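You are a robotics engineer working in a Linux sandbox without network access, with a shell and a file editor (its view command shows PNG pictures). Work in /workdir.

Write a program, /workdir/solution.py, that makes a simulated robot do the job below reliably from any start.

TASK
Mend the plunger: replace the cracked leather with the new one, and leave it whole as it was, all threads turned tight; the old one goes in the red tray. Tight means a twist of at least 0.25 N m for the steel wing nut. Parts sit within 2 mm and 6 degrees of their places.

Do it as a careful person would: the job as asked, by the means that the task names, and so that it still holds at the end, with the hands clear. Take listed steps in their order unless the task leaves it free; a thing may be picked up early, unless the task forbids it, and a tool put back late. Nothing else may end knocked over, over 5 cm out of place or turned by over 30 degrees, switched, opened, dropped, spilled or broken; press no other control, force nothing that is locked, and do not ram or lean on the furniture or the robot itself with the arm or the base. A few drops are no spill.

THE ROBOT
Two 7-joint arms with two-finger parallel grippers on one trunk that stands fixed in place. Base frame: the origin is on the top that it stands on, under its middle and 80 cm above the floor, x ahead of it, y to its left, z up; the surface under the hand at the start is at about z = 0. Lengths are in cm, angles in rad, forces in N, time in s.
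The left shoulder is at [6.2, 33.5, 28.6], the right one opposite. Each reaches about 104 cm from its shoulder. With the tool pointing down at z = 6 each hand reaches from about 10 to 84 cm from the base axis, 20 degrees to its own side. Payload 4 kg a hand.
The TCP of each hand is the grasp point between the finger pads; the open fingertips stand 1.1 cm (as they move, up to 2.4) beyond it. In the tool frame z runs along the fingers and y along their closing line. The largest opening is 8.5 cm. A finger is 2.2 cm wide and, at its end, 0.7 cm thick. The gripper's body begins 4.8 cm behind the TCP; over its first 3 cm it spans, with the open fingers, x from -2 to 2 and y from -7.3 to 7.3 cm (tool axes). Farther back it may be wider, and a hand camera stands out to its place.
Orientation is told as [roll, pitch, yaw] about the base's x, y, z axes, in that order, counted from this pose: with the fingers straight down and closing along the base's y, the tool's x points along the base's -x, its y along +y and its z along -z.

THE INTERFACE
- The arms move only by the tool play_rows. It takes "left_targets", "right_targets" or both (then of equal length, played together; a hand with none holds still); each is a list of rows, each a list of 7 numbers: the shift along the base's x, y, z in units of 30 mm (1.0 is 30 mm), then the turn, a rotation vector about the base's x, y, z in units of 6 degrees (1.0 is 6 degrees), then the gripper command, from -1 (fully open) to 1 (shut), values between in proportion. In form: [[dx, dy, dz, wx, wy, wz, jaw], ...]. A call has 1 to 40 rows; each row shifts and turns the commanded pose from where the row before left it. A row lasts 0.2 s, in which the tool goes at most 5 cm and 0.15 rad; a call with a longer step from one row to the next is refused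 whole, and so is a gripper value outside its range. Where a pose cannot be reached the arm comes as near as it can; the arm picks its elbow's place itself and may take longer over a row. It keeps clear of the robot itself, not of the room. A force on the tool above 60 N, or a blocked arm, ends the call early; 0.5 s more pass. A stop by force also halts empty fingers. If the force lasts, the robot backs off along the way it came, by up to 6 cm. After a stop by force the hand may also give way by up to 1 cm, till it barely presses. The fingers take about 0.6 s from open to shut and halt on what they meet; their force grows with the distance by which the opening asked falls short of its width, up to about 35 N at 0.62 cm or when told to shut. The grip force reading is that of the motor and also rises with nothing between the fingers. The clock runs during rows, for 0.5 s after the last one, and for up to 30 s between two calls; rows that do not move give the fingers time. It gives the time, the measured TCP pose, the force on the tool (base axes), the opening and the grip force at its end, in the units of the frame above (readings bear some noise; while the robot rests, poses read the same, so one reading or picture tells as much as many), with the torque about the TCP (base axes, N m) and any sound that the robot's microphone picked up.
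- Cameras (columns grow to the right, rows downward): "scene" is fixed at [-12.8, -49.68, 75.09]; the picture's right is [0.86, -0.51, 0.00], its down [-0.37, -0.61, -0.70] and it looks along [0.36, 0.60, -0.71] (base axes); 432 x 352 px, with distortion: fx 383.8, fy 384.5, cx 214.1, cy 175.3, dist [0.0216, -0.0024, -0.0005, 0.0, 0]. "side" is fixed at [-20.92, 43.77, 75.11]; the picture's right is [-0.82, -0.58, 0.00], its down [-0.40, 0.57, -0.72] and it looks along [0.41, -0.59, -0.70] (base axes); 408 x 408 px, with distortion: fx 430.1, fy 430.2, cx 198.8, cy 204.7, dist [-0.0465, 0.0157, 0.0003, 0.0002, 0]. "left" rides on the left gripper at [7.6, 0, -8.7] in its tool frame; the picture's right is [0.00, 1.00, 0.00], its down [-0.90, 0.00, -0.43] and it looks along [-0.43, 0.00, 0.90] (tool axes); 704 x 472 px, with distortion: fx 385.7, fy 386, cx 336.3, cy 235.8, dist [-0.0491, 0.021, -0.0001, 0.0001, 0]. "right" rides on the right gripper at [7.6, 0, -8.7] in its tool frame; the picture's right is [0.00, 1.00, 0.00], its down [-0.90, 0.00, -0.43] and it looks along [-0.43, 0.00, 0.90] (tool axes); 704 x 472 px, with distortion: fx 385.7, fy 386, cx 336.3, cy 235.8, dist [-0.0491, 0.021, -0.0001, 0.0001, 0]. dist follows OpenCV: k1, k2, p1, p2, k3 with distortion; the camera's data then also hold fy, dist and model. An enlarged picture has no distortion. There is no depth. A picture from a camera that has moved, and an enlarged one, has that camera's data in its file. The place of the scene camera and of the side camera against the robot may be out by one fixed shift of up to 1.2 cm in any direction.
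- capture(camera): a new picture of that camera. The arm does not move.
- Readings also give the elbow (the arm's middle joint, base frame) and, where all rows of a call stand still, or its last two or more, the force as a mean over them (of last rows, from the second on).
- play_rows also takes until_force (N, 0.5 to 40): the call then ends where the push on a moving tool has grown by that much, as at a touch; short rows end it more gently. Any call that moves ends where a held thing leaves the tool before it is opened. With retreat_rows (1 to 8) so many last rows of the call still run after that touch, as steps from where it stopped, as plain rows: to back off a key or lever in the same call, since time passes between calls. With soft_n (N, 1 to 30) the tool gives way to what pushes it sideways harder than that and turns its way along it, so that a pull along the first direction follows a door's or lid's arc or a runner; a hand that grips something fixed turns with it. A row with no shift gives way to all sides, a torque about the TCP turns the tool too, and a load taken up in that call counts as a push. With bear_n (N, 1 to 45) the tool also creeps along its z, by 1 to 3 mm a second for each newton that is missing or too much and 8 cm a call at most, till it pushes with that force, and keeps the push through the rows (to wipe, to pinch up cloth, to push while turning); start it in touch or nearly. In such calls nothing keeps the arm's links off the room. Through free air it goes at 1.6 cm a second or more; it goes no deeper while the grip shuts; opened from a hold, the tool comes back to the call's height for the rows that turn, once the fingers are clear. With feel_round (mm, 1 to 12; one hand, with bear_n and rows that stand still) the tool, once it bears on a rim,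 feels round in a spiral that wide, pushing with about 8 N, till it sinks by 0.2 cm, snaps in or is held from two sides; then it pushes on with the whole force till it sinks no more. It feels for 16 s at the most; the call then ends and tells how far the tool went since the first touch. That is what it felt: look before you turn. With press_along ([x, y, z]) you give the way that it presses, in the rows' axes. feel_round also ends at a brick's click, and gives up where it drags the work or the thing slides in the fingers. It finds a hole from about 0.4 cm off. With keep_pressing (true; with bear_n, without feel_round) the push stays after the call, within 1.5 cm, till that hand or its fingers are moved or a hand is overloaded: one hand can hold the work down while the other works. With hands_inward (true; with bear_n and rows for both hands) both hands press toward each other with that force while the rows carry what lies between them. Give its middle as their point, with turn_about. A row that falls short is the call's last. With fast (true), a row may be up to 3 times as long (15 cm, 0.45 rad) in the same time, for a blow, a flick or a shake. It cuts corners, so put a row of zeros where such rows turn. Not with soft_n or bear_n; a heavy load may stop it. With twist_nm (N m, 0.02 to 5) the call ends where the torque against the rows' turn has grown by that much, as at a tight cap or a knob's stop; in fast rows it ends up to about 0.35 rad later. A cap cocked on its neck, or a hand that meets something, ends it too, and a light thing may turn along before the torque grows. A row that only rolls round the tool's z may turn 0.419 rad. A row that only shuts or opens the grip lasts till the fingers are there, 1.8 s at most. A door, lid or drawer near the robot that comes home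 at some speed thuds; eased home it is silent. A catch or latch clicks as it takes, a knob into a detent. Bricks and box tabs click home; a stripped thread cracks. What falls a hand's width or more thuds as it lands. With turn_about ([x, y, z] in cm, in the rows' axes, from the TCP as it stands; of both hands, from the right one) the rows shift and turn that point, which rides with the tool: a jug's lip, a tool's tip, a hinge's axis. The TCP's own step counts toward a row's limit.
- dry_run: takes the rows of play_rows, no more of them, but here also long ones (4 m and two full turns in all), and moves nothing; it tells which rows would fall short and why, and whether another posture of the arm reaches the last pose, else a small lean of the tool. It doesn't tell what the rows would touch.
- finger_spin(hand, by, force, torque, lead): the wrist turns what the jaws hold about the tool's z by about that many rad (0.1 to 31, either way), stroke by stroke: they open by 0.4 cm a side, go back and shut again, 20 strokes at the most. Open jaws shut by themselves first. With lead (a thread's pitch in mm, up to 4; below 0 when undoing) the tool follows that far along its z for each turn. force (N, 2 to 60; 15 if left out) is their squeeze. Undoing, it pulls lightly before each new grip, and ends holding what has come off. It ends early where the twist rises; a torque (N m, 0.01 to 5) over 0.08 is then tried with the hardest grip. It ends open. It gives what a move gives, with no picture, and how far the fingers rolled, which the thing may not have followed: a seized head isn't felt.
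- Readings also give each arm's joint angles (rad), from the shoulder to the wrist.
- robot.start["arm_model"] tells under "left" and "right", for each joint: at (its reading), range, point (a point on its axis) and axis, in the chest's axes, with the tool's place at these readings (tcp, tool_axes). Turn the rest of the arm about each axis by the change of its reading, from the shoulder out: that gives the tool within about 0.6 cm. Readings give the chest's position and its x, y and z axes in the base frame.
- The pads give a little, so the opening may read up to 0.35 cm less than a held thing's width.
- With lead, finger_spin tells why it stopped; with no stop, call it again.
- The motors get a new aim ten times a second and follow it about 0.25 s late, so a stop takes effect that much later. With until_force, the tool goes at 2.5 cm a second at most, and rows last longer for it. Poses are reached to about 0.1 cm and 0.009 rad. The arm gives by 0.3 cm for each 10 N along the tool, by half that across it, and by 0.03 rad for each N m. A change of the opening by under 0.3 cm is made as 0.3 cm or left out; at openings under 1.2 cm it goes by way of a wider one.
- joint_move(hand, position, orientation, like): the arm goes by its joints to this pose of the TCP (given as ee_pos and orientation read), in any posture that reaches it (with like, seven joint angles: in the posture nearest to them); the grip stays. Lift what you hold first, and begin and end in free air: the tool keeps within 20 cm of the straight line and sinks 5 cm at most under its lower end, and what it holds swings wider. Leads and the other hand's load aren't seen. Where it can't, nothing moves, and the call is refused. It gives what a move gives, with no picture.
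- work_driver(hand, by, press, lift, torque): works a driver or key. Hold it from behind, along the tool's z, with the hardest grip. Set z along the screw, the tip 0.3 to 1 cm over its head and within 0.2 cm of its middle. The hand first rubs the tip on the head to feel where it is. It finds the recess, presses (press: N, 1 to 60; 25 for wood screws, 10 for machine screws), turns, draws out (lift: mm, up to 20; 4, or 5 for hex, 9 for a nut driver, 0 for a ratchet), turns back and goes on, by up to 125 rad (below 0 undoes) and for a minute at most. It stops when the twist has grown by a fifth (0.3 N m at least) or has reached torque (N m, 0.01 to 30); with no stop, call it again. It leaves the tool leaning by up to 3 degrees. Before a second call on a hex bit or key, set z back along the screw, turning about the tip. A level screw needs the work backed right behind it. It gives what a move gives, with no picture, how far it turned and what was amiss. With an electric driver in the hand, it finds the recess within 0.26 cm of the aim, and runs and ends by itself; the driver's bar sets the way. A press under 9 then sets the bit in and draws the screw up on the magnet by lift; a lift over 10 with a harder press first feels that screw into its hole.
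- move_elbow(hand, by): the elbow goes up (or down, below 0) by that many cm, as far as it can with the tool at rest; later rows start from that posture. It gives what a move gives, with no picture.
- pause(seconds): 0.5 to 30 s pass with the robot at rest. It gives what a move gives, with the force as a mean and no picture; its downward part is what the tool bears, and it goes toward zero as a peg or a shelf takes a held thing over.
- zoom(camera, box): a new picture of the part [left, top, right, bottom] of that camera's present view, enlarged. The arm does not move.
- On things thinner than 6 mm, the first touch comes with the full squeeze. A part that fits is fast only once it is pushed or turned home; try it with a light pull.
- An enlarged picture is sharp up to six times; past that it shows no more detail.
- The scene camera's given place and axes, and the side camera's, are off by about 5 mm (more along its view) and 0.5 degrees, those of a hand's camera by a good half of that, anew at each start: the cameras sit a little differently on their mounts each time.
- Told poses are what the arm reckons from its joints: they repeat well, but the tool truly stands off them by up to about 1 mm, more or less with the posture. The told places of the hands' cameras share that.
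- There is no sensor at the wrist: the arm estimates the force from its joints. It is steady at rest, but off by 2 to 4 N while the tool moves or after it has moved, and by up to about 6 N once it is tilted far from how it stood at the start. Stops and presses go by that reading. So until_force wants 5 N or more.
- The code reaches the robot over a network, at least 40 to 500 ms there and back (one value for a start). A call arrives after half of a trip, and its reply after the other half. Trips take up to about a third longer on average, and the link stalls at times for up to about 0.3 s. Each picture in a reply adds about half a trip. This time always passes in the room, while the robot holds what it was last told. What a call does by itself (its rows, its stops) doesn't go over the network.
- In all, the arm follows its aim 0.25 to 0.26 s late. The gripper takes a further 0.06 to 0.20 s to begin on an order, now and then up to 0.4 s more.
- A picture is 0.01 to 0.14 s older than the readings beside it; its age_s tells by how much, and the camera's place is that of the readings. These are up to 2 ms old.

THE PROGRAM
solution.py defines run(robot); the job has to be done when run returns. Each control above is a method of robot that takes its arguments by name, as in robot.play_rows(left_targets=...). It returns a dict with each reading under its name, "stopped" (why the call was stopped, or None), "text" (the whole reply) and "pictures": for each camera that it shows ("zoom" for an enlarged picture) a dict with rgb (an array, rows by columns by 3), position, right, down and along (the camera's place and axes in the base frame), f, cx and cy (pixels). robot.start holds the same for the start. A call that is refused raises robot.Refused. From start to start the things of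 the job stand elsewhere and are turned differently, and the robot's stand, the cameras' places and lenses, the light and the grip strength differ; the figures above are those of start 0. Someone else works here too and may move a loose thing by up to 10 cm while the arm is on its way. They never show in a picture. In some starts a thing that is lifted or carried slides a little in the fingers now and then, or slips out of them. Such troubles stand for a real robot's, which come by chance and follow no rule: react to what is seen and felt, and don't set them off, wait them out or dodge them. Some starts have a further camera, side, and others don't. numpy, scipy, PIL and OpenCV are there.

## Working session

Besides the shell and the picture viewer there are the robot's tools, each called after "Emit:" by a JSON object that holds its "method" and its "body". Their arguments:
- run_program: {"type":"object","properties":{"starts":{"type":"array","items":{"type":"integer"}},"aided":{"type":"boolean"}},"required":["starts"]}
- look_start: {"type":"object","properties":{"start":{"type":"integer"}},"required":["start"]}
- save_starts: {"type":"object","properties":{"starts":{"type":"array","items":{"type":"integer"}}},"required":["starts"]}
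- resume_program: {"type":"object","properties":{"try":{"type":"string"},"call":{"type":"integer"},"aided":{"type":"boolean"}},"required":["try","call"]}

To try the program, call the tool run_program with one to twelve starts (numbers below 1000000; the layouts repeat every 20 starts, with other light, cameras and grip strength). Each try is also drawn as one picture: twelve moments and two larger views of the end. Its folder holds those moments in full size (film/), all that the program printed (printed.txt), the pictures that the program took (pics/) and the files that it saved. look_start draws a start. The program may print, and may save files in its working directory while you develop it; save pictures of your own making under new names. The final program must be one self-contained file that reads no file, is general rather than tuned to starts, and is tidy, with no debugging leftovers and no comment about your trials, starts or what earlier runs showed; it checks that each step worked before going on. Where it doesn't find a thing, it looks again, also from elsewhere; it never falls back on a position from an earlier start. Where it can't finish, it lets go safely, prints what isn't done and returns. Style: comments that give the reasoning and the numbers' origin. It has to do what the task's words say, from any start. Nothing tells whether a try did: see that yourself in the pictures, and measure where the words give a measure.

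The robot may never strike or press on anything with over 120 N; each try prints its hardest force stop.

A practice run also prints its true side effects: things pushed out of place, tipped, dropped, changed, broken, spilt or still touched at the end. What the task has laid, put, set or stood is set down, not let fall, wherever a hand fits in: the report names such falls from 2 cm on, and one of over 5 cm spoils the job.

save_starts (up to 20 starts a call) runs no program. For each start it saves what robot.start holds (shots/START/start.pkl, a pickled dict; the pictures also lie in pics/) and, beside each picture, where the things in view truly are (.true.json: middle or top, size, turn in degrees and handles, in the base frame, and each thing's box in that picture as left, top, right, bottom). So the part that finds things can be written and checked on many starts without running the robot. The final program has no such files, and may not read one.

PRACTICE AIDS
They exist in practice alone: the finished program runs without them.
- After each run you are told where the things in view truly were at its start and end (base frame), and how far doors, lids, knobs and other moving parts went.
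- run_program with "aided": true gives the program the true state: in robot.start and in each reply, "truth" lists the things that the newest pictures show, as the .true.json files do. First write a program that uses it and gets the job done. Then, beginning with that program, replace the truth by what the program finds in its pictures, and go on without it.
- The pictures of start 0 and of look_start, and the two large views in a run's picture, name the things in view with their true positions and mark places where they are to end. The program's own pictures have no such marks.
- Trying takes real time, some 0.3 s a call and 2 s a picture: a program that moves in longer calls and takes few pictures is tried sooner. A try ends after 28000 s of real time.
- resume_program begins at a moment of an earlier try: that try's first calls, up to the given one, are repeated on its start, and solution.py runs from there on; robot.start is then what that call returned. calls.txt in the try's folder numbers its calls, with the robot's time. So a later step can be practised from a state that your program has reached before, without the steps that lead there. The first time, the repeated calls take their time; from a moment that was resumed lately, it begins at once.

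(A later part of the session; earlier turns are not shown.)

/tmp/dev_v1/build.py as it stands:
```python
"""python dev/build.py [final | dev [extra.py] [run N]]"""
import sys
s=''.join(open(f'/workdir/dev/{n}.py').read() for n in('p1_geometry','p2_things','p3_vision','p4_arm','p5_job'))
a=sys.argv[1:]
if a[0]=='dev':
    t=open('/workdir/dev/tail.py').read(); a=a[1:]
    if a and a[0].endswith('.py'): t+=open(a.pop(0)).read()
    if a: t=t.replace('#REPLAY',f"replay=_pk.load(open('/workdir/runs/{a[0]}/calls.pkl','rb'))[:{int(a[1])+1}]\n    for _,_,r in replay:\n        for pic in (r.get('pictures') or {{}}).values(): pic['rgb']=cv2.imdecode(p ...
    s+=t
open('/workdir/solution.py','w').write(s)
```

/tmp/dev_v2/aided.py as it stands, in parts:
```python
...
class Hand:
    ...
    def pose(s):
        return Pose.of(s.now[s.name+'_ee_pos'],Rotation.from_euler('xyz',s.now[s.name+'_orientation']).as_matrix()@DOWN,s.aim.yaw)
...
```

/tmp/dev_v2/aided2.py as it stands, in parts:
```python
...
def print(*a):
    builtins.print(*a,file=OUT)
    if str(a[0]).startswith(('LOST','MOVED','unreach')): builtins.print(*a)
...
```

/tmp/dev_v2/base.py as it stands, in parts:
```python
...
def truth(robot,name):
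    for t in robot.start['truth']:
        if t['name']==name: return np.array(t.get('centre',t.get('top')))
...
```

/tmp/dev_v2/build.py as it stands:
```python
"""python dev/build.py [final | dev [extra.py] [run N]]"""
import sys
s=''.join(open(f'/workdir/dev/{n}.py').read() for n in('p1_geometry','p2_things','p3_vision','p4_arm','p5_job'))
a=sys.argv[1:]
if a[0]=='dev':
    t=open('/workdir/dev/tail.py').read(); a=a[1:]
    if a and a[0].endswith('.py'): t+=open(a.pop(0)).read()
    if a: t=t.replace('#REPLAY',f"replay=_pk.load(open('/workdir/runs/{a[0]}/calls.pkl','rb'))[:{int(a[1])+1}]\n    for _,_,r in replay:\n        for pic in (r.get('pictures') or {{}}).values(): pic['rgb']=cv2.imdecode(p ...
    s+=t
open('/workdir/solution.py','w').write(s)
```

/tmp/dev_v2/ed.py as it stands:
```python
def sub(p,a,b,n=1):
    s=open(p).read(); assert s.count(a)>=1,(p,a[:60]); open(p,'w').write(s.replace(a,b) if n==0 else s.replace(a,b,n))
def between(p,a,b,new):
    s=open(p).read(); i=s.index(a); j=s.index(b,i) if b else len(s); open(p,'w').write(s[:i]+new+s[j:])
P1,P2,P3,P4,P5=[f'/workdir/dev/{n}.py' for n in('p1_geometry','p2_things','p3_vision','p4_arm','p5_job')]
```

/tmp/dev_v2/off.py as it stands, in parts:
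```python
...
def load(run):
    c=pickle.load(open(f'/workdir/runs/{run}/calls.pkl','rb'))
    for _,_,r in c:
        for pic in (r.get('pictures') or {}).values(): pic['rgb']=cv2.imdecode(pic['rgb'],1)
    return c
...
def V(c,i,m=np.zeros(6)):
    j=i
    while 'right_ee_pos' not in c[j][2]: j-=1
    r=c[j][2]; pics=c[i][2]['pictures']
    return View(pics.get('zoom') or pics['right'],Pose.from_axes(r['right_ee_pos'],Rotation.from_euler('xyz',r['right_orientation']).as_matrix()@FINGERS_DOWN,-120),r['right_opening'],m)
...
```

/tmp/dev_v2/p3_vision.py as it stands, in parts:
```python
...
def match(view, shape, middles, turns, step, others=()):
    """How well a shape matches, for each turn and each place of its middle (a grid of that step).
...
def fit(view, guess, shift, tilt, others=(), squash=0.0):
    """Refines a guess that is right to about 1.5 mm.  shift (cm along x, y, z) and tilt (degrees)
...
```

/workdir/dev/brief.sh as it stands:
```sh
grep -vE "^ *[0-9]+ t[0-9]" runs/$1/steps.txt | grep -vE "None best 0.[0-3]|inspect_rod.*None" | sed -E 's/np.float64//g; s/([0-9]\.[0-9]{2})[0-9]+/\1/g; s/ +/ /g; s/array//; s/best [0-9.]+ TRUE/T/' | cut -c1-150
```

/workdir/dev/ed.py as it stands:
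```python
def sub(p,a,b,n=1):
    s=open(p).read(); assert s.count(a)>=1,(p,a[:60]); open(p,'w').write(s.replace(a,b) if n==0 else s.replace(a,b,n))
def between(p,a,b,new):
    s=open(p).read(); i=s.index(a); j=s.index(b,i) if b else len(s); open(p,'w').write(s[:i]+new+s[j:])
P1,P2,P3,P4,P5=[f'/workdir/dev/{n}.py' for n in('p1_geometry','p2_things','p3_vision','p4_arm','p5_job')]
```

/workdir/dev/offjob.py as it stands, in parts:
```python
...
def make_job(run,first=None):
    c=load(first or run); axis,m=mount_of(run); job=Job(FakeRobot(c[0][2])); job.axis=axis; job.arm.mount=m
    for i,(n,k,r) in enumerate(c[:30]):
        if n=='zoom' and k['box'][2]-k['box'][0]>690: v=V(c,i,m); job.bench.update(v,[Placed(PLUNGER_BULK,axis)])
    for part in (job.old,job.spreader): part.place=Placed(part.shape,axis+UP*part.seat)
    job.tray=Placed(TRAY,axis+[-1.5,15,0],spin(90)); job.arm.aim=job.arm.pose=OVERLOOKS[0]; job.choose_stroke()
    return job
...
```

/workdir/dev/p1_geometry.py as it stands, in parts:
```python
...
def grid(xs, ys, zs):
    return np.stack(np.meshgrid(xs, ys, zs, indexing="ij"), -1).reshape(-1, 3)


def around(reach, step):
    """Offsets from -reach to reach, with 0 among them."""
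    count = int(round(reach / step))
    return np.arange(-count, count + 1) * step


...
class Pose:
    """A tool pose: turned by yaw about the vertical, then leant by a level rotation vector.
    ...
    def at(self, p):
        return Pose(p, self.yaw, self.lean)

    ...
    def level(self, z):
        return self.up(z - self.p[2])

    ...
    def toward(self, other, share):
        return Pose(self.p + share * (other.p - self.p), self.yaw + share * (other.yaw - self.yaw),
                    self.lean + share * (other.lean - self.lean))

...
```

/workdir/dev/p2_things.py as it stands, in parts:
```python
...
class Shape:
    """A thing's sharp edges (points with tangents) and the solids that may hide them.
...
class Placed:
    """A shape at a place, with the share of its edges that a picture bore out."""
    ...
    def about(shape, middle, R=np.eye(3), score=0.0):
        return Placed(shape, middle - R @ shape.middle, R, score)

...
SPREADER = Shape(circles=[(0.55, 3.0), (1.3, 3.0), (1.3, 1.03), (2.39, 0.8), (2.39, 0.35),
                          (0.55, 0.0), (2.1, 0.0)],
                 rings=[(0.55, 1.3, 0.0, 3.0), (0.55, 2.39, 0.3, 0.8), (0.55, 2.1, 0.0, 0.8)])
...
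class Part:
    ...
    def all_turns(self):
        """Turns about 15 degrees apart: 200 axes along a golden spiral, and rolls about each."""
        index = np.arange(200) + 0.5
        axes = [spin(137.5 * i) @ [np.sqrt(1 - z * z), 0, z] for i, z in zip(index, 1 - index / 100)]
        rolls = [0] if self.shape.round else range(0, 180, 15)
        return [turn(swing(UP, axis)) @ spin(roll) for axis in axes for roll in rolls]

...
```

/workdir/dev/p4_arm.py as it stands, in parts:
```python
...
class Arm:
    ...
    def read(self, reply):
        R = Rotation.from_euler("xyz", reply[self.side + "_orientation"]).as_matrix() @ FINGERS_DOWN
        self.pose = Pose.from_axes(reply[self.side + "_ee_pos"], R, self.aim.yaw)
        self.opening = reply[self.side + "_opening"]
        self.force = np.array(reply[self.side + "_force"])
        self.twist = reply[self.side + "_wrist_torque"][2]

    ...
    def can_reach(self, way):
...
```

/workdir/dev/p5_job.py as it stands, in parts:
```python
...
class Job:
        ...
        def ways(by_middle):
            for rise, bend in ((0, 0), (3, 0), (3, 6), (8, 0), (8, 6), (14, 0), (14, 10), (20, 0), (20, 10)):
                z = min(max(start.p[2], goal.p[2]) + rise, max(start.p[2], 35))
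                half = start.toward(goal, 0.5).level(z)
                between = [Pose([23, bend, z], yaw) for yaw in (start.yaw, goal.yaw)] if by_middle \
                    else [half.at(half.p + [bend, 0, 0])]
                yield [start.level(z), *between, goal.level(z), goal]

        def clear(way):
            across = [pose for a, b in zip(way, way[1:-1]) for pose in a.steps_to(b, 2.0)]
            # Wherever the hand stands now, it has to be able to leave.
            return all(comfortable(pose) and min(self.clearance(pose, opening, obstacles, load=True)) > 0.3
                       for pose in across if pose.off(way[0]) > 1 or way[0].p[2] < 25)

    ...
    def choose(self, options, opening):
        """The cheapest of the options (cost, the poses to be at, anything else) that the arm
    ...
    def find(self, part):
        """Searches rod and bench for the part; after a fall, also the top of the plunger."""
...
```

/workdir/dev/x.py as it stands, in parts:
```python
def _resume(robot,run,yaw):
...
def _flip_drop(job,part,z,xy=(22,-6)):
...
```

View /workdir/pics/m1.png

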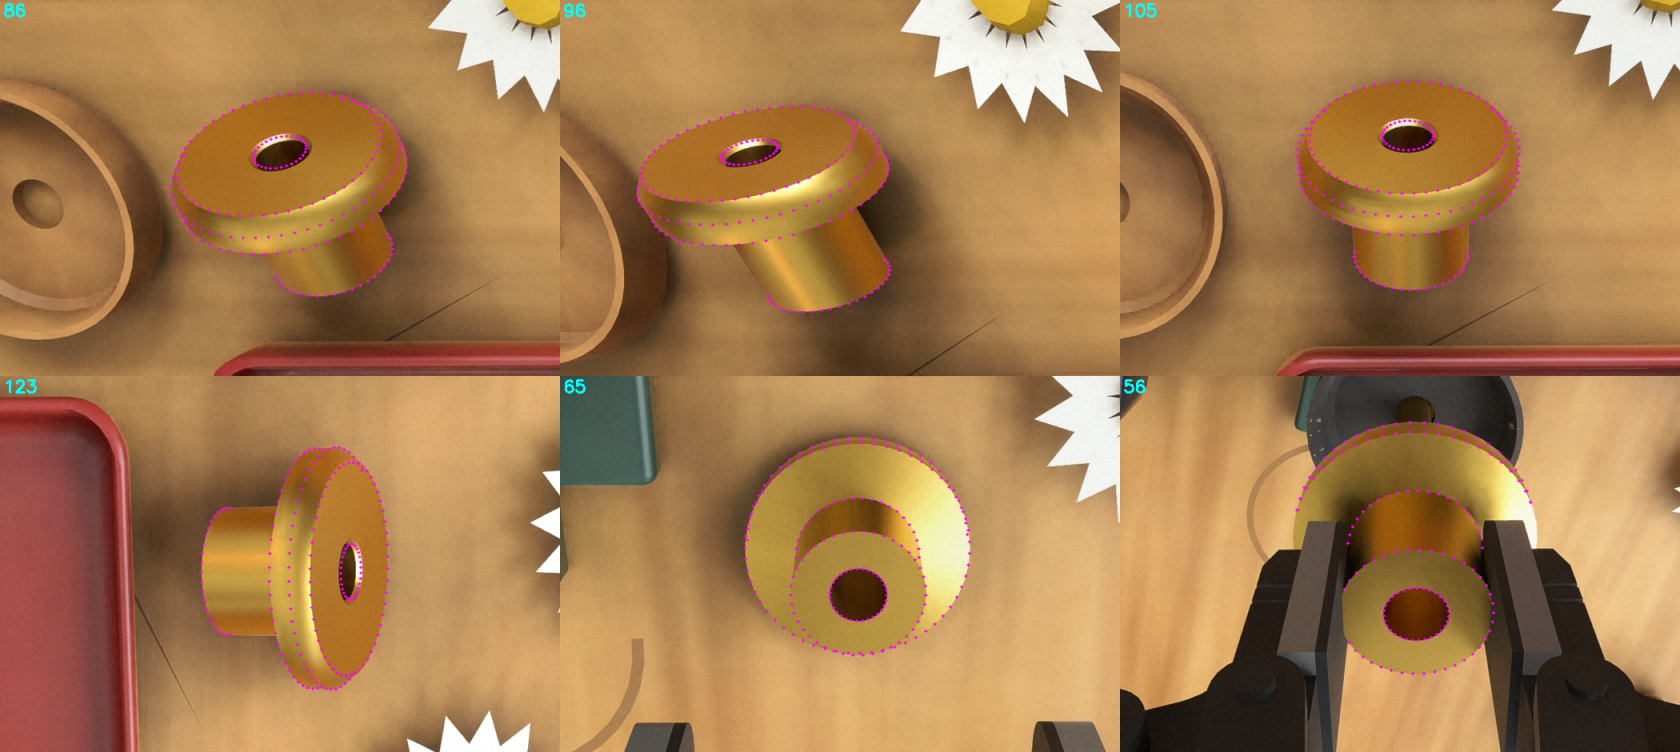

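```bash
cd /workdir && cat > /tmp/t3.py <<'E'
exec(open('/workdir/dev/offjob.py').read())
c=load('027_start1'); job=make_job('015_start1'); m=job.arm.mount
base=[(0.55,3.0),(1.3,3.0),(1.3,1.03),(2.39,0.8)]
views=[]
for i in (86,96,105,123,65,56,50,53,74):
    v=V(c,i,m); t=truth(c,i,'spreader'); mid=np.array(t['centre'])
    turns=job.spreader.all_turns(); middles=mid+grid(around(.4,.2),around(.4,.2),[0]); sc=match(v,SPREADER,middles,turns,.26); fits=[]
    for k in np.argsort(-sc.max(1))[:6]:
        r=Placed.about(SPREADER,middles[sc[k].argmax()],turns[k])
        for _ in range(3): r=fit(v,r,(.4,.4,.6),10)
        fits.append(r)
    views.append((v,max(fits,key=lambda p:p.score)))
for extra in ([(2.39,.35),(.55,0),(2.1,0)],[(.55,0),(2.1,0)],[(.66,0),(2.1,0)],[(.66,0),(2.05,0)],[(.66,0),(2.0,0)],[(.64,0),(.55,.1),(2.05,0)],[(.62,0),(2.05,0)],[(.69,0),(2.05,0)]):
    S=Shape(circles=base+extra,rings=[(0.55,1.3,0.1,3.0),(0.55,2.39,0.3,0.8),(0.66,2.05,0,0.8)]); out=[]
    for v,f in views:
        r=Placed(S,f.p,f.R)
        for _ in range(2): r=fit(v,r,(.3,.3,.5),10)
        out.append(r.score)
    print(extra,np.array(out))
E
python /tmp/t3.py
(cat dev/x_resume.py; cat <<'E'
def _run(robot):
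    job=_resume(robot,'015_start1',-45)
    job.nut.fell=True; job.find(job.nut)
    _flip_drop(job,job.new,13,(21,-9))
E
) > dev/x.py; python dev/build.py dev dev/x.py
```

```text
[(2.39, 0.35), (0.55, 0), (2.1, 0)] [0.44 0.42 0.46 0.48 0.83 0.83 0.78 0.7  0.71]
[(0.55, 0), (2.1, 0)] [0.48 0.45 0.51 0.51 0.84 0.83 0.81 0.77 0.74]
[(0.66, 0), (2.1, 0)] [0.63 0.58 0.65 0.63 0.83 0.83 0.81 0.77 0.74]
[(0.66, 0), (2.05, 0)] [0.52 0.51 0.52 0.55 0.83 0.83 0.81 0.77 0.7 ]
[(0.66, 0), (2.0, 0)] [0.46 0.46 0.46 0.49 0.83 0.83 0.81 0.77 0.71]
[(0.64, 0), (0.55, 0.1), (2.05, 0)] [0.56 0.52 0.57 0.55 0.82 0.83 0.81 0.77 0.7 ]
[(0.62, 0), (2.05, 0)] [0.5  0.48 0.51 0.52 0.83 0.83 0.81 0.77 0.7 ]
[(0.69, 0), (2.05, 0)] [0.45 0.43 0.47 0.48 0.84 0.83 0.81 0.77 0.7 ]
```

Emit:
{"method": "resume_program", "body": {"try": "runs/015_start1", "call": 117, "aided": true}}

```text
start 1: the program ran to its end; ended at 326 s after 33 calls; force stops 0; side effects: none; picture: runs/028_start1/film.png
truly, at the start (base frame, cm): new leather middle [2.5, -20.1, 0.9], turned 116.0 degrees; brass spreader middle [14.0, -2.0, 8.1], turned -90.0 degrees; steel wing nut middle [14.0, -2.0, 10.8], turned -90.0 degrees; cracked leather middle [14.0, -2.0, 7.1], turned -90.0 degrees; scrap tray top [12.5, 13.0, 0.4], turned -90.0 degrees; flower press crank middle [43.0, 6.0, 28.4], turned to 0.0 degrees (shut 0.0, open 1800.0); flower press platen middle [49.0, 6.0, 11.5], slid to 0.0 (shut 0.0, open 8.6); olive soap cake middle [28.0, -29.0, 2.0], turned -98.0 degrees; 50 gram weight middle [41.0, -34.0, 1.4], turned -90.0 degrees; daisy head middle [31.5, 4.5, 0.7], turned -10.0 degrees; 20 gram weight middle [41.0, -28.5, 1.0], turned -90.0 degrees; 100 gram weight middle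 [41.0, -39.5, 1.8], turned -90.0 degrees; 20 gram weight middle [41.0, -23.0, 1.0], turned -90.0 degrees; daisy head middle [29.0, 16.0, 0.7], turned -90.0 degrees; beeswax block middle [28.0, -18.0, 1.9], turned -80.0 degrees; daisy head middle [25.5, 9.5, 0.7], turned -50.0 degrees
truly, at the end (base frame, cm): new leather middle [20.3, -0.6, 1.5], turned -31.0 degrees; brass spreader middle [14.0, -2.0, 8.1], turned -90.0 degrees; cracked leather middle [14.0, -2.0, 7.1], turned -90.0 degrees; scrap tray top [12.5, 13.0, 0.4], turned -90.0 degrees; daisy head middle [27.7, -4.2, 0.7], turned 30.0 degrees; beeswax block middle [28.0, -18.0, 1.9], turned -80.0 degrees; daisy head middle [31.5, 4.5, 0.7], turned -10.0 degrees; daisy head middle [25.5, 9.5, 0.7], turned -50.0 degrees; olive soap cake middle [28.0, -29.0, 2.0], turned -98.0 degrees; red tray middle [12.5, 13.0, 0.9], turned -90.0 degrees; flower press crank middle [43.0, 6.0, 28.4], turned to 0.0 degrees (shut 0.0, open 1800.0); daisy head middle [29.0, 16.0, 0.7], turned -90.0 degrees; nutcracker lever middle [53.8, 54.0, 20.8], turned to 0.0 degrees (shut 0.0, open 93.0); 20 gram weight middle [41.0, -23.0, 1.0], turned -90.0 degrees; flower press platen middle [49.0, 6.0, 11.5], slid to 0.0 (shut 0.0, open 8.6); 20 gram weight middle [41.0, -28.5, 1.0], turned -90.0 degrees
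truly, parts that move: flower press crank turns from 0 (shut) to 1800 (open) degrees: 0 at the start, 0 to 0 on the way, 0 at the end; flower press platen slides from 0 (shut) to 86 (open) mm: 0 at the start, 0 to 0 on the way, 0 at the end; nutcracker lever turns from 0 (shut) to 93 (open) degrees: 0 at the start, 0 to 0 on the way, 0 at the end
Traceback (most recent call last):
  File "solution.py", line 1570, in run
    try: _run(p)
         ~~~~^^^
  File "solution.py", line 1639, in _run
    _flip_drop(job,job.new,13,(21,-9))
    ~~~~~~~~~~^^^^^^^^^^^^^^^^^^^^^^^^
  File "solution.py", line 1635, in _flip_drop
    t0=len(_CALLS); _until_held(job,part); print('=== recovered',part.name,'in',len(_CALLS)-t0,'calls')
                    ~~~~~~~~~~~^^^^^^^^^^
  File "solution.py", line 1609, in _until_held
    if part.place is None: job.find(part)
                           ~~~~~~~~^^^^^^
  File "solution.py", line 977, in find
    raise GiveUp(f"the {part.name} is nowhere to be seen")
<run_path>.GiveUp: the new leather is nowhere to be seen
```

```bash
cd /workdir; sh dev/brief.sh 028_start1 | tail -n +8 | head -50
```

```text
19 in hand new leather mid[ 2.38 -20.12 4.81] tilt 0.5 yaw 0 score 0.70 tool [-0.43 0. 1.62] skew 59.7 TRUE [2.4, -20.1, 4.8] yaw 116.0 tilt 0
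20 dry right hand would fall short: row 12 (row 12: the arm would meet the robot's body; short by 1.2 cm and 0.27 rad; another posture of the arm reac
 chose of 77 yaw -75 lean [-78. -21.] [40]
=== dropped new leather 140
31 dry right hand would fall short: row 4 (row 4: the arm would meet the robot's body; short by 0.5 cm and 0.0 rad; another posture of the arm reaches
32 dry right hand would fall short: row 4 (row 4: the arm would meet the robot's body; short by 0.5 cm and 0.0 rad; another posture of the arm reaches
33 dry right hand would fall short: row 4 (row 4: the arm would meet the robot's body; short by 0.5 cm and 0.0 rad; another posture of the arm reaches
## Traceback (most recent call last):
 File "solution.py", line 1570, in run
 try: _run(p)
 ~~~~^^^
 File "solution.py", line 1639, in _run
 _flip_drop(job,job.new,13,(21,-9))
 ~~~~~~~~~~^^^^^^^^^^^^^^^^^^^^^^^^
 File "solution.py", line 1635, in _flip_drop
 t0=len(_CALLS); _until_held(job,part); print('=== recovered',part.name,'in',len(_CALLS)-t0,'calls')
 ~~~~~~~~~~~^^^^^^^^^^
 File "solution.py", line 1609, in _until_held
 if part.place is None: job.find(part)
 ~~~~~~~~^^^^^^
 File "solution.py", line 977, in find
 raise GiveUp(f"the {part.name} is nowhere to be seen")
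<run_path>.GiveUp: the new leather is nowhere to be seen
```

```bash
cd /workdir && sed -i 's/^for extra in .*/for extra in ([(.66,0),(2.1,0)],[(.65,0),(2.12,0)],[(.65,0),(2.15,0)],[(.65,0),(.55,.1),(2.12,0)],[(.64,0),(2.18,0)]):/' /tmp/t3.py && python /tmp/t3.py; python - <<'E'
exec(open('/workdir/dev/ed.py').read())
between(P2,"SPREADER = Shape(","NUT = Shape(",'''SPREADER = Shape(circles=[(0.55, 3.0), (1.3, 3.0), (1.3, 1.03), (2.39, 0.8), (0.65, 0.0), (2.12, 0.0)],
                 rings=[(0.55, 1.3, 0.1, 3.0), (0.55, 2.39, 0.3, 0.8), (0.65, 2.12, 0.0, 0.8)])
''')
between(P5,"        def ways(by_middle):","        def clear(way):",'''        def ways(by_middle):
            for rise, bend in ((0, 0), (3, 0), (3, 6), (8, 0), (8, 6), (14, 0), (14, 10), (20, 0), (20, 10)):
                z = min(max(start.p[2], goal.p[2]) + rise, max(start.p[2], 35))
                if by_middle:
                    leave, arrive = (pose.level(min(z, max(pose.p[2], 15))) for pose in (start, goal))
                    yield [leave, Pose([23, bend, z], start.yaw), Pose([23, bend, z], goal.yaw), arrive, goal]
                else:
                    half = start.toward(goal, 0.5).level(z)
                    yield [start.level(z), half.at(half.p + [bend, 0, 0]), goal.level(z), goal]

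''')
between(P5,"        for by_middle in (False, True):","    def choose(",'''        for by_middle, tries in ((False, 1), (True, 3)):
            for way in islice(filter(clear, ways(by_middle)), tries):
                if self.arm.can_reach([*way, *then]):
                    return way
        return None

''')
E
python dev/build.py dev dev/x.py
```

```text
[(0.66, 0), (2.1, 0)] [0.63 0.58 0.65 0.63 0.83 0.83 0.81 0.77 0.74]
[(0.65, 0), (2.12, 0)] [0.7  0.62 0.72 0.68 0.83 0.83 0.81 0.77 0.76]
[(0.65, 0), (2.15, 0)] [0.76 0.68 0.79 0.75 0.83 0.83 0.81 0.77 0.77]
[(0.65, 0), (0.55, 0.1), (2.12, 0)] [0.71 0.62 0.73 0.68 0.82 0.83 0.81 0.77 0.76]
[(0.64, 0), (2.18, 0)] [0.68 0.61 0.73 0.7  0.83 0.83 0.81 0.77 0.75]
```

Emit:
{"method": "resume_program", "body": {"try": "runs/015_start1", "call": 117, "aided": true}}

```text
start 1: the program ran to its end; ended at 355 s after 42 calls; force stops 0; side effects: leather new is still touched; picture: runs/029_start1/film.png
truly, at the start (base frame, cm): new leather middle [2.5, -20.1, 0.9], turned 116.0 degrees; brass spreader middle [14.0, -2.0, 8.1], turned -90.0 degrees; steel wing nut middle [14.0, -2.0, 10.8], turned -90.0 degrees; cracked leather middle [14.0, -2.0, 7.1], turned -90.0 degrees; scrap tray top [12.5, 13.0, 0.4], turned -90.0 degrees; flower press crank middle [43.0, 6.0, 28.4], turned to 0.0 degrees (shut 0.0, open 1800.0); flower press platen middle [49.0, 6.0, 11.5], slid to 0.0 (shut 0.0, open 8.6); olive soap cake middle [28.0, -29.0, 2.0], turned -98.0 degrees; 50 gram weight middle [41.0, -34.0, 1.4], turned -90.0 degrees; daisy head middle [31.5, 4.5, 0.7], turned -10.0 degrees; 20 gram weight middle [41.0, -28.5, 1.0], turned -90.0 degrees; 100 gram weight middle [41.0, -39.5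, 1.8], turned -90.0 degrees; 20 gram weight middle [41.0, -23.0, 1.0], turned -90.0 degrees; daisy head middle [29.0, 16.0, 0.7], turned -90.0 degrees; beeswax block middle [28.0, -18.0, 1.9], turned -80.0 degrees; daisy head middle [25.5, 9.5, 0.7], turned -50.0 degrees
truly, at the end (base frame, cm): new leather middle [10.4, -8.7, 5.2], turned 115.0 degrees; brass spreader middle [14.0, -2.0, 8.1], turned -90.0 degrees; cracked leather middle [14.0, -2.0, 7.1], turned -90.0 degrees; scrap tray top [12.5, 13.0, 0.4], turned -90.0 degrees; daisy head middle [27.7, -4.2, 0.7], turned 30.0 degrees; beeswax block middle [28.0, -18.0, 1.9], turned -80.0 degrees; red tray middle [12.5, 13.0, 0.9], turned -90.0 degrees; daisy head middle [25.5, 9.5, 0.7], turned -50.0 degrees; daisy head middle [31.5, 4.5, 0.7], turned -10.0 degrees; olive soap cake middle [28.0, -29.0, 2.0], turned -98.0 degrees; nutcracker lever middle [53.8, 54.0, 20.8], turned to 0.0 degrees (shut 0.0, open 93.0); daisy head middle [29.0, 16.0, 0.7], turned -90.0 degrees; 20 gram weight middle [41.0, -28.5, 1.0], turned -90.0 degrees; flower press crank middle [43.0, 6.0, 28.4], turned to 0.0 degrees (shut 0.0, open 1800.0); 50 gram weight middle [41.0, -34.0, 1.4], turned -90.0 degrees; kernel dish middle [31.0, 35.0, 2.1], turned -90.0 degrees
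truly, parts that move: flower press crank turns from 0 (shut) to 1800 (open) degrees: 0 at the start, 0 to 0 on the way, 0 at the end; flower press platen slides from 0 (shut) to 86 (open) mm: 0 at the start, 0 to 0 on the way, 0 at the end; nutcracker lever turns from 0 (shut) to 93 (open) degrees: 0 at the start, 0 to 0 on the way, 0 at the end
=== recovered new leather in 17 calls
```

```bash
cd /workdir; sh dev/brief.sh 029_start1 | tail -n +10 | head -40
```

```text
=== dropped new leather 150
33 fallen? new leather [10.25 -8.5 0.85] mid[10.4 -8.61 1.29] tilt 10.2 yaw 0 score 0.72 T [10.3, -8.6, 1.3] yaw 115.0 tilt 10
 chose of 19 yaw -90 lean [-5. -0.] [5.7, (0.49)]
36 inspect new leather mid[10.37 -8.6 1.29] tilt 10.2 yaw 0 score 0.72 T [10.3, -8.6, 1.3] yaw 115.0 tilt 10
39 inspect new leather mid[10.36 -8.62 1.29] tilt 10.2 yaw 0 score 0.74 T [10.3, -8.6, 1.3] yaw 115.0 tilt 10
42 in hand new leather mid[10.37 -8.65 5.22] tilt 10.2 yaw 0 score 0.77 tool [0.62 0. 1.68] skew 14.6 TRUE [10.4, -8.6, 5.2] yaw 115.0 tilt 10
## === recovered new leather in 17 calls
```

```bash
cd /workdir; wc -l dev/p*.py; cat dev/p1_geometry.py dev/p2_things.py
```

```text
  123 dev/p1_geometry.py
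  174 dev/p2_things.py
  206 dev/p3_vision.py
  175 dev/p4_arm.py
  835 dev/p5_job.py
 1513 total
"""Mend the plunger: wing nut off, spreader off, cracked leather into the red tray,
new leather on, spreader on, wing nut on and tight.

The right hand does the work and its camera does all the looking.  Every part is round, so
each is found by laying a model of its circles over the edges in a picture.  Lengths are in
cm, in the base frame; yaw, pitch and tilt are in degrees.  The parts' sizes were measured
in close pictures; where the things stand is found anew by looking.
"""
from collections import namedtuple
from itertools import islice

import cv2
import numpy as np
from scipy.spatial.transform import Rotation

UP = np.array([0., 0., 1.])
FINGERS_DOWN = np.diag([-1., 1., -1.])      # the tool's axes at orientation [0, 0, 0]


class Trouble(Exception):
    """A step did not go as planned; it may be tried again after a new look."""


class GiveUp(Exception):
    """The job cannot be finished."""


# ---------------------------------------------------------------- geometry

def turn(rotvec):
    return Rotation.from_rotvec(rotvec).as_matrix()


def spin(degrees):
    return turn(UP * np.radians(degrees))


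def swing(a, b):
    """The shortest rotation vector that takes unit vector a to b."""
    normal = np.cross(a, b)
    sine = np.linalg.norm(normal)
    return normal * np.arctan2(sine, a @ b) / sine if sine > 1e-9 else np.zeros(3)


def angle_between(a, b):
    return np.degrees(np.arccos(np.clip(a @ b, -1, 1)))


def bearing(vector):
    return np.degrees(np.arctan2(vector[1], vector[0]))


def apart(a, b):
    """Distance as seen from above."""
    return np.linalg.norm((np.asarray(a) - b)[..., :2], axis=-1)


def grid(xs, ys, zs):
    return np.stack(np.meshgrid(xs, ys, zs, indexing="ij"), -1).reshape(-1, 3)


def around(reach, step):
    """Offsets from -reach to reach, with 0 among them."""
    count = int(round(reach / step))
    return np.arange(-count, count + 1) * step


def fingertip(opening):
    """How far the fingertips stand beyond the TCP.  They ride on 5.7 cm links, which gives
    the stated 1.1 cm when open and 2.4 cm when shut."""
    return np.sqrt(5.715 ** 2 - (opening / 2 - 0.56) ** 2) - 3.28


class Pose:
    """A tool pose: turned by yaw about the vertical, then leant by a level rotation vector.
    Yaw is not wrapped, so it also tells which way round the wrist has to go."""

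    def __init__(self, p, yaw, lean=(0, 0, 0)):
        self.p, self.yaw, self.lean = np.array(p, float), float(yaw), np.array(lean, float)
        self.R = turn(self.lean) @ spin(yaw) @ FINGERS_DOWN

    @staticmethod
    def from_axes(p, R, near_yaw):
        lean = swing(-UP, R[:, 2])
        yaw = bearing((turn(-lean) @ R @ FINGERS_DOWN)[:, 0])
        return Pose(p, near_yaw + (yaw - near_yaw + 180) % 360 - 180, lean)

    @staticmethod
    def leaning(p, yaw, roll, pitch):
        """With the jaws' closing line rolled off the level, and pitched about that line."""
        R = Rotation.from_euler("ZXY", [yaw, roll, pitch], degrees=True).as_matrix() @ FINGERS_DOWN
        return Pose.from_axes(p, R, yaw)

    def at(self, p):
        return Pose(p, self.yaw, self.lean)

    def up(self, rise):
        return self.at(self.p + UP * rise)

    def level(self, z):
        return self.up(z - self.p[2])

    def off(self, other):
        """How far it is off the other, in cm; a turn counts as at 10 cm from the TCP."""
        return np.linalg.norm(self.p - other.p) + 7 * np.linalg.norm(self.R - other.R)

    def tips(self, opening):
        """The outer corners of the 2.2 x 0.7 cm fingertips."""
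        half = opening / 2 + 0.5
        return self.p + grid([-1.1, 1.1], [-half, half], [fingertip(opening)]) @ self.R.T

    def toward(self, other, share):
        return Pose(self.p + share * (other.p - self.p), self.yaw + share * (other.yaw - self.yaw),
                    self.lean + share * (other.lean - self.lean))

    def steps_to(self, other, step=3.0, roll=22.0):
        """Poses a row apart.  A row may turn 0.15 rad (8 degrees are used), or 0.419 rad
        where it only rolls round the tool's z."""
        way = np.linalg.norm(other.p - self.p)
        swept = abs(other.yaw - self.yaw) + np.degrees(np.linalg.norm(other.lean - self.lean))
        rolls = way < 0.2 and max(np.linalg.norm(self.lean), np.linalg.norm(other.lean)) < 0.002
        count = int(np.ceil(max(way / step, swept / (roll if rolls else min(roll, 8)), 0.5) - 1e-6))
        return [self.toward(other, (i + 1) / count) for i in range(count)]


# ---------------------------------------------------------------- the things

class Shape:
    """A thing's sharp edges (points with tangents) and the solids that may hide them.
    Its origin is the middle of its underside and z is its axis.

    circles: (radius, z); lines: lists of corners; rings: (inner radius, outer radius,
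    bottom, top); wing: the convex outline (radius, z) of two wings along x."""

    WING_FACE = 0.185                       # half a wing's thickness

    def __init__(self, circles=(), lines=(), rings=(), wing=None):
        self.rings, self.wing = rings, None if wing is None else np.array(wing)
        self.round = wing is None and not lines
        lines, points, tangents = list(lines), [], []
        if wing is not None:
            lines += [[(side * r, face * self.WING_FACE, z) for r, z in wing]
                      for side in (1, -1) for face in (1, -1)]
        for radius, z in circles:
            a = np.linspace(0, 2 * np.pi, int(24 + 14 * radius), endpoint=False)
            points.append(np.c_[radius * np.cos(a), radius * np.sin(a), np.full_like(a, z)])
            tangents.append(np.c_[-np.sin(a), np.cos(a), np.zeros_like(a)])
        for corners in map(np.array, lines):
            for a, b in zip(corners, corners[1:]):
                length = np.linalg.norm(b - a)
                count = int(np.ceil(length / 0.3))
                points.append(a + np.outer((np.arange(count) + 0.5) / count, b - a))
                tangents.append(np.tile((b - a) / length, (count, 1)))
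        self.points, self.tangents = np.vstack(points), np.vstack(tangents)
        self.middle = UP * (self.points[:, 2].min() + self.points[:, 2].max()) / 2
        self.size = np.linalg.norm(self.points - self.middle, axis=1).max()
        block = self.middle + grid(*[around(self.size, self.size / 11)] * 3)
        self.body = block[self.inside(block)]       # points all through it, at which its colour is read

    def inside(self, q):
        """Solids count 0.3 mm smaller than they are, so that they don't hide their own edges."""
        radius, z = np.hypot(q[..., 0], q[..., 1]), q[..., 2]
        hit = np.zeros(z.shape, bool)
        for inner, outer, bottom, top in self.rings:
            hit |= ((radius > inner + 0.03) | (inner == 0)) & (radius < outer - 0.03) \
                & (z > bottom + 0.03) & (z < top - 0.03)
        if self.wing is not None:
            in_wing = np.abs(q[..., 1]) < self.WING_FACE - 0.03
            for (r0, z0), (r1, z1) in zip(self.wing, np.roll(self.wing, -1, axis=0)):
                in_wing &= (z1 - z0) * (np.abs(q[..., 0]) - r0) - (r1 - r0) * (z - z0) > 0.03
            hit |= in_wing
        return hit


class Placed:
    """A shape at a place, with the share of its edges that a picture bore out."""

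    def __init__(self, shape, p, R=np.eye(3), score=0.0):
        self.shape, self.p, self.R, self.score = shape, np.array(p, float), R, score
        self.axis = R[:, 2]
        self.tilt = angle_between(self.axis, UP)
        self.middle = self.p + R @ shape.middle
        self.points = self.p + shape.points @ R.T
        self.tangents = shape.tangents @ R.T
        self.bottom = self.points[:, 2].min()

    @staticmethod
    def about(shape, middle, R=np.eye(3), score=0.0):
        return Placed(shape, middle - R @ shape.middle, R, score)

    def pillars(self):
        """Standing cylinders (x, y, radius, top) that cover it."""
        if self.tilt < 5 and self.shape.round:
            return [(*self.p[:2], outer, self.p[2] + top) for _, outer, _, top in self.shape.rings]
        return [(x, y, 0.2, z) for x, y, z in self.points[::3]]

    def hides(self, eye, points):
        """Which of the points it hides from the eye; each line of sight is walked in 1 mm steps."""
        way = (eye - points) / np.linalg.norm(eye - points, axis=-1, keepdims=True)
        nearest = ((self.middle - points) * way).sum(-1)
        close = np.linalg.norm(points + nearest[..., None] * way - self.middle, axis=-1) < self.shape.size
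        walk = nearest[close][:, None] + around(self.shape.size, 0.1)
        q = (points[close][:, None] + walk[..., None] * way[close][:, None] - self.p) @ self.R
        hidden = np.zeros(close.shape, bool)
        hidden[close] = (self.shape.inside(q) & (walk > 0.03)).any(1)
        return hidden


LEATHER = Shape(circles=[(0.575, 0.4), (2.675, 1.7), (2.855, 1.7), (2.48, 0.6), (2.84, 0.6),
                         (0.575, 0.0), (2.55, 0.0)],
                rings=[(0.575, 2.6, 0.0, 0.4), (2.48, 2.84, 0.3, 0.6), (2.66, 2.85, 0.6, 1.7)])
SPREADER = Shape(circles=[(0.55, 3.0), (1.3, 3.0), (1.3, 1.03), (2.39, 0.8), (0.65, 0.0), (2.12, 0.0)],
                 rings=[(0.55, 1.3, 0.1, 3.0), (0.55, 2.39, 0.3, 0.8), (0.65, 2.12, 0.0, 0.8)])
NUT = Shape(circles=[(0.53, 1.29), (0.955, 1.29), (0.53, 0.0), (1.0, 0.0)],
            rings=[(0.53, 1.0, 0.0, 1.2), (0.53, 0.955, 1.1, 1.29)],
            wing=[(0.82, 1.29), (1.52, 2.35), (2.05, 2.28), (2.29, 1.63), (1.89, 0.71), (1.01, 0.35)])

ROD_TOP = 11.2
LEATHER_SEAT, SPREADER_SEAT, NUT_SEAT = 6.2, 6.6, 9.6     # undersides, when assembled
NUT_START = 10.5                                          # where the loose nut rests on its thread
PITCH = 0.15                                              # of the right-hand thread
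ROD_END = Shape(circles=[(0.4, 0.0), (0.5, -0.1)], rings=[(0, 0.5, -0.2, -0.1), (0, 0.4, -0.2, 0.0)])
ROD = Shape(circles=[(0.4, ROD_TOP), (2.5, LEATHER_SEAT)],
            rings=[(0, 0.5, 6.0, ROD_TOP), (0, 2.5, 5.5, LEATHER_SEAT)])
# The assembled plunger from above: leather's rim, spreader's disc and hub, nut's top face.
PLUNGER = Shape(circles=[(2.855, 7.9), (2.675, 7.9), (2.39, 7.4), (1.3, 7.63), (1.3, 9.6),
                         (0.955, 10.89), (0.53, 10.89), (0.4, ROD_TOP)],
                rings=[(2.66, 2.85, 6.2, 7.9), (0, 2.39, 6.2, 7.4), (0, 1.3, 7.0, 9.6),
                       (0, 0.955, 9.0, 10.89), (0, 0.42, 9.0, ROD_TOP)])
# All that the plunger may cover in a picture, with some margin.
PLUNGER_BULK = Shape(circles=[(3.3, 0.0), (3.3, 12.3)], rings=[(0, 3.3, 0.0, 12.3)])
# The tray's rim is 11 x 10 cm with corners rounded by 1 cm.
TRAY_FLOOR, TRAY_RIM = 0.4, 1.8
TRAY = Shape(lines=[[(-4.5, s * 4.95, 1.65), (4.5, s * 4.95, 1.65)] for s in (1, -1)]
             + [[(s * 5.45, -4.0, 1.65), (s * 5.45, 4.0, 1.65)] for s in (1, -1)])

# A way to hold a part: the lines (in its own axes) along which the jaws may close, its width
# there, the height on its axis at which the pads meet it, how far the fingertips reach past that,
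# the height that they must stay above, and the openings to come in with and to ask for.
Grip = namedtuple("Grip", "lines width height depth shoulder opening squeeze")


def across(bearings):
    return [sign * spin(a)[:, 0] for a in bearings for sign in (1, -1)]


# The pads' friction on the nut carries only about 0.3 N m.  Held across its hub, the wings
# come up against the fingers' edges, which carry well over 1 N m.  Opened to 5.6 cm, the
# fingers clear the 4.6 cm wings all round.
NUT_HUB = Grip(across([90, 75, 105]), 2.0, 0.8, 0.5, None, 5.6, 0.0)
NUT_WING_TIPS = Grip(across([0]), 4.6, 1.6, 1.0, None, 6.2, 0.0)
NUT_FACES = Grip([UP, -UP], 1.7, 0.85, 0.6, None, 3.6, 0.0)
SPREADER_HUB = Grip(across(range(0, 180, 15)), 2.6, 2.3, 0.8, 1.05, 4.5, 0.0)
SPREADER_DISC = Grip(across(range(0, 180, 15)), 4.8, 0.55, 0.6, None, 6.4, 0.0)
# Asked for 4.8 cm, the jaws hold a leather with about 18 N and press it only slightly oval.
LEATHER_WALL = Grip(across(range(0, 180, 15)), 5.7, 1.15, 0.7, None, 7.0, 4.8)
LEATHER_FOOT = LEATHER_WALL._replace(height=0.7)        # for one that lies on its rim


# Hues (see View.hue) counted from the wood's, and the least share of a part that shows them.
# Steel mirrors the wood in places; the new leather has much the wood's own hue.
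Colour = namedtuple("Colour", "low high share")
STEEL = Colour((-0.42, 0.28), (-0.1, 0.7), 0.2)
GREY = Colour((-0.42, 0.25), (-0.05, 0.7), 0.5)
BRASS = Colour((-0.15, -1.5), (0.35, -0.18), 0.4)
TAN = Colour((-0.08, -0.25), (0.3, 0.2), 0.5)


class Part:
    """A loose part, and what is known of it.  rests: the turns, as (tilt about x, roll about its
    axis), in which it tends to lie after a fall.  steady: the tilt from which it still tips onto
    its foot, a little short of that at which its centre of mass passes over the last edge."""

    def __init__(self, name, shape, colour, seat, grips, rests, steady):
        self.name, self.shape, self.colour, self.seat, self.grips = name, shape, colour, seat, grips
        self.steady = steady
        self.rests = [turn(np.radians([tilt, 0, 0])) @ spin(roll) for tilt, roll in rests]
        self.place = None           # where it was last seen; None while held or lost
        self.fell = False           # it came to that place by a fall, not by being set down
        self.misses = 0             # tries in a row to take it that came to nothing

    def turns(self, rest, reach=180, step=7.5):
        """The turns about the vertical that make it look different in that rest."""
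        if abs(rest[2, 2]) > 0.99:
            reach = 0 if self.shape.round else min(reach, 90)
        return [spin(yaw) @ rest for yaw in around(reach, step)]

    def all_turns(self):
        """Turns about 15 degrees apart: 200 axes along a golden spiral, and rolls about each."""
        index = np.arange(200) + 0.5
        axes = [spin(137.5 * i) @ [np.sqrt(1 - z * z), 0, z] for i, z in zip(index, 1 - index / 100)]
        rolls = [0] if self.shape.round else range(0, 180, 15)
        return [turn(swing(UP, axis)) @ spin(roll) for axis in axes for roll in rolls]

    def matches(self, hue):
        """Which of the hues, counted from the wood's, are this part's."""
        return ((hue > self.colour.low) & (hue < self.colour.high)).all(-1)
```

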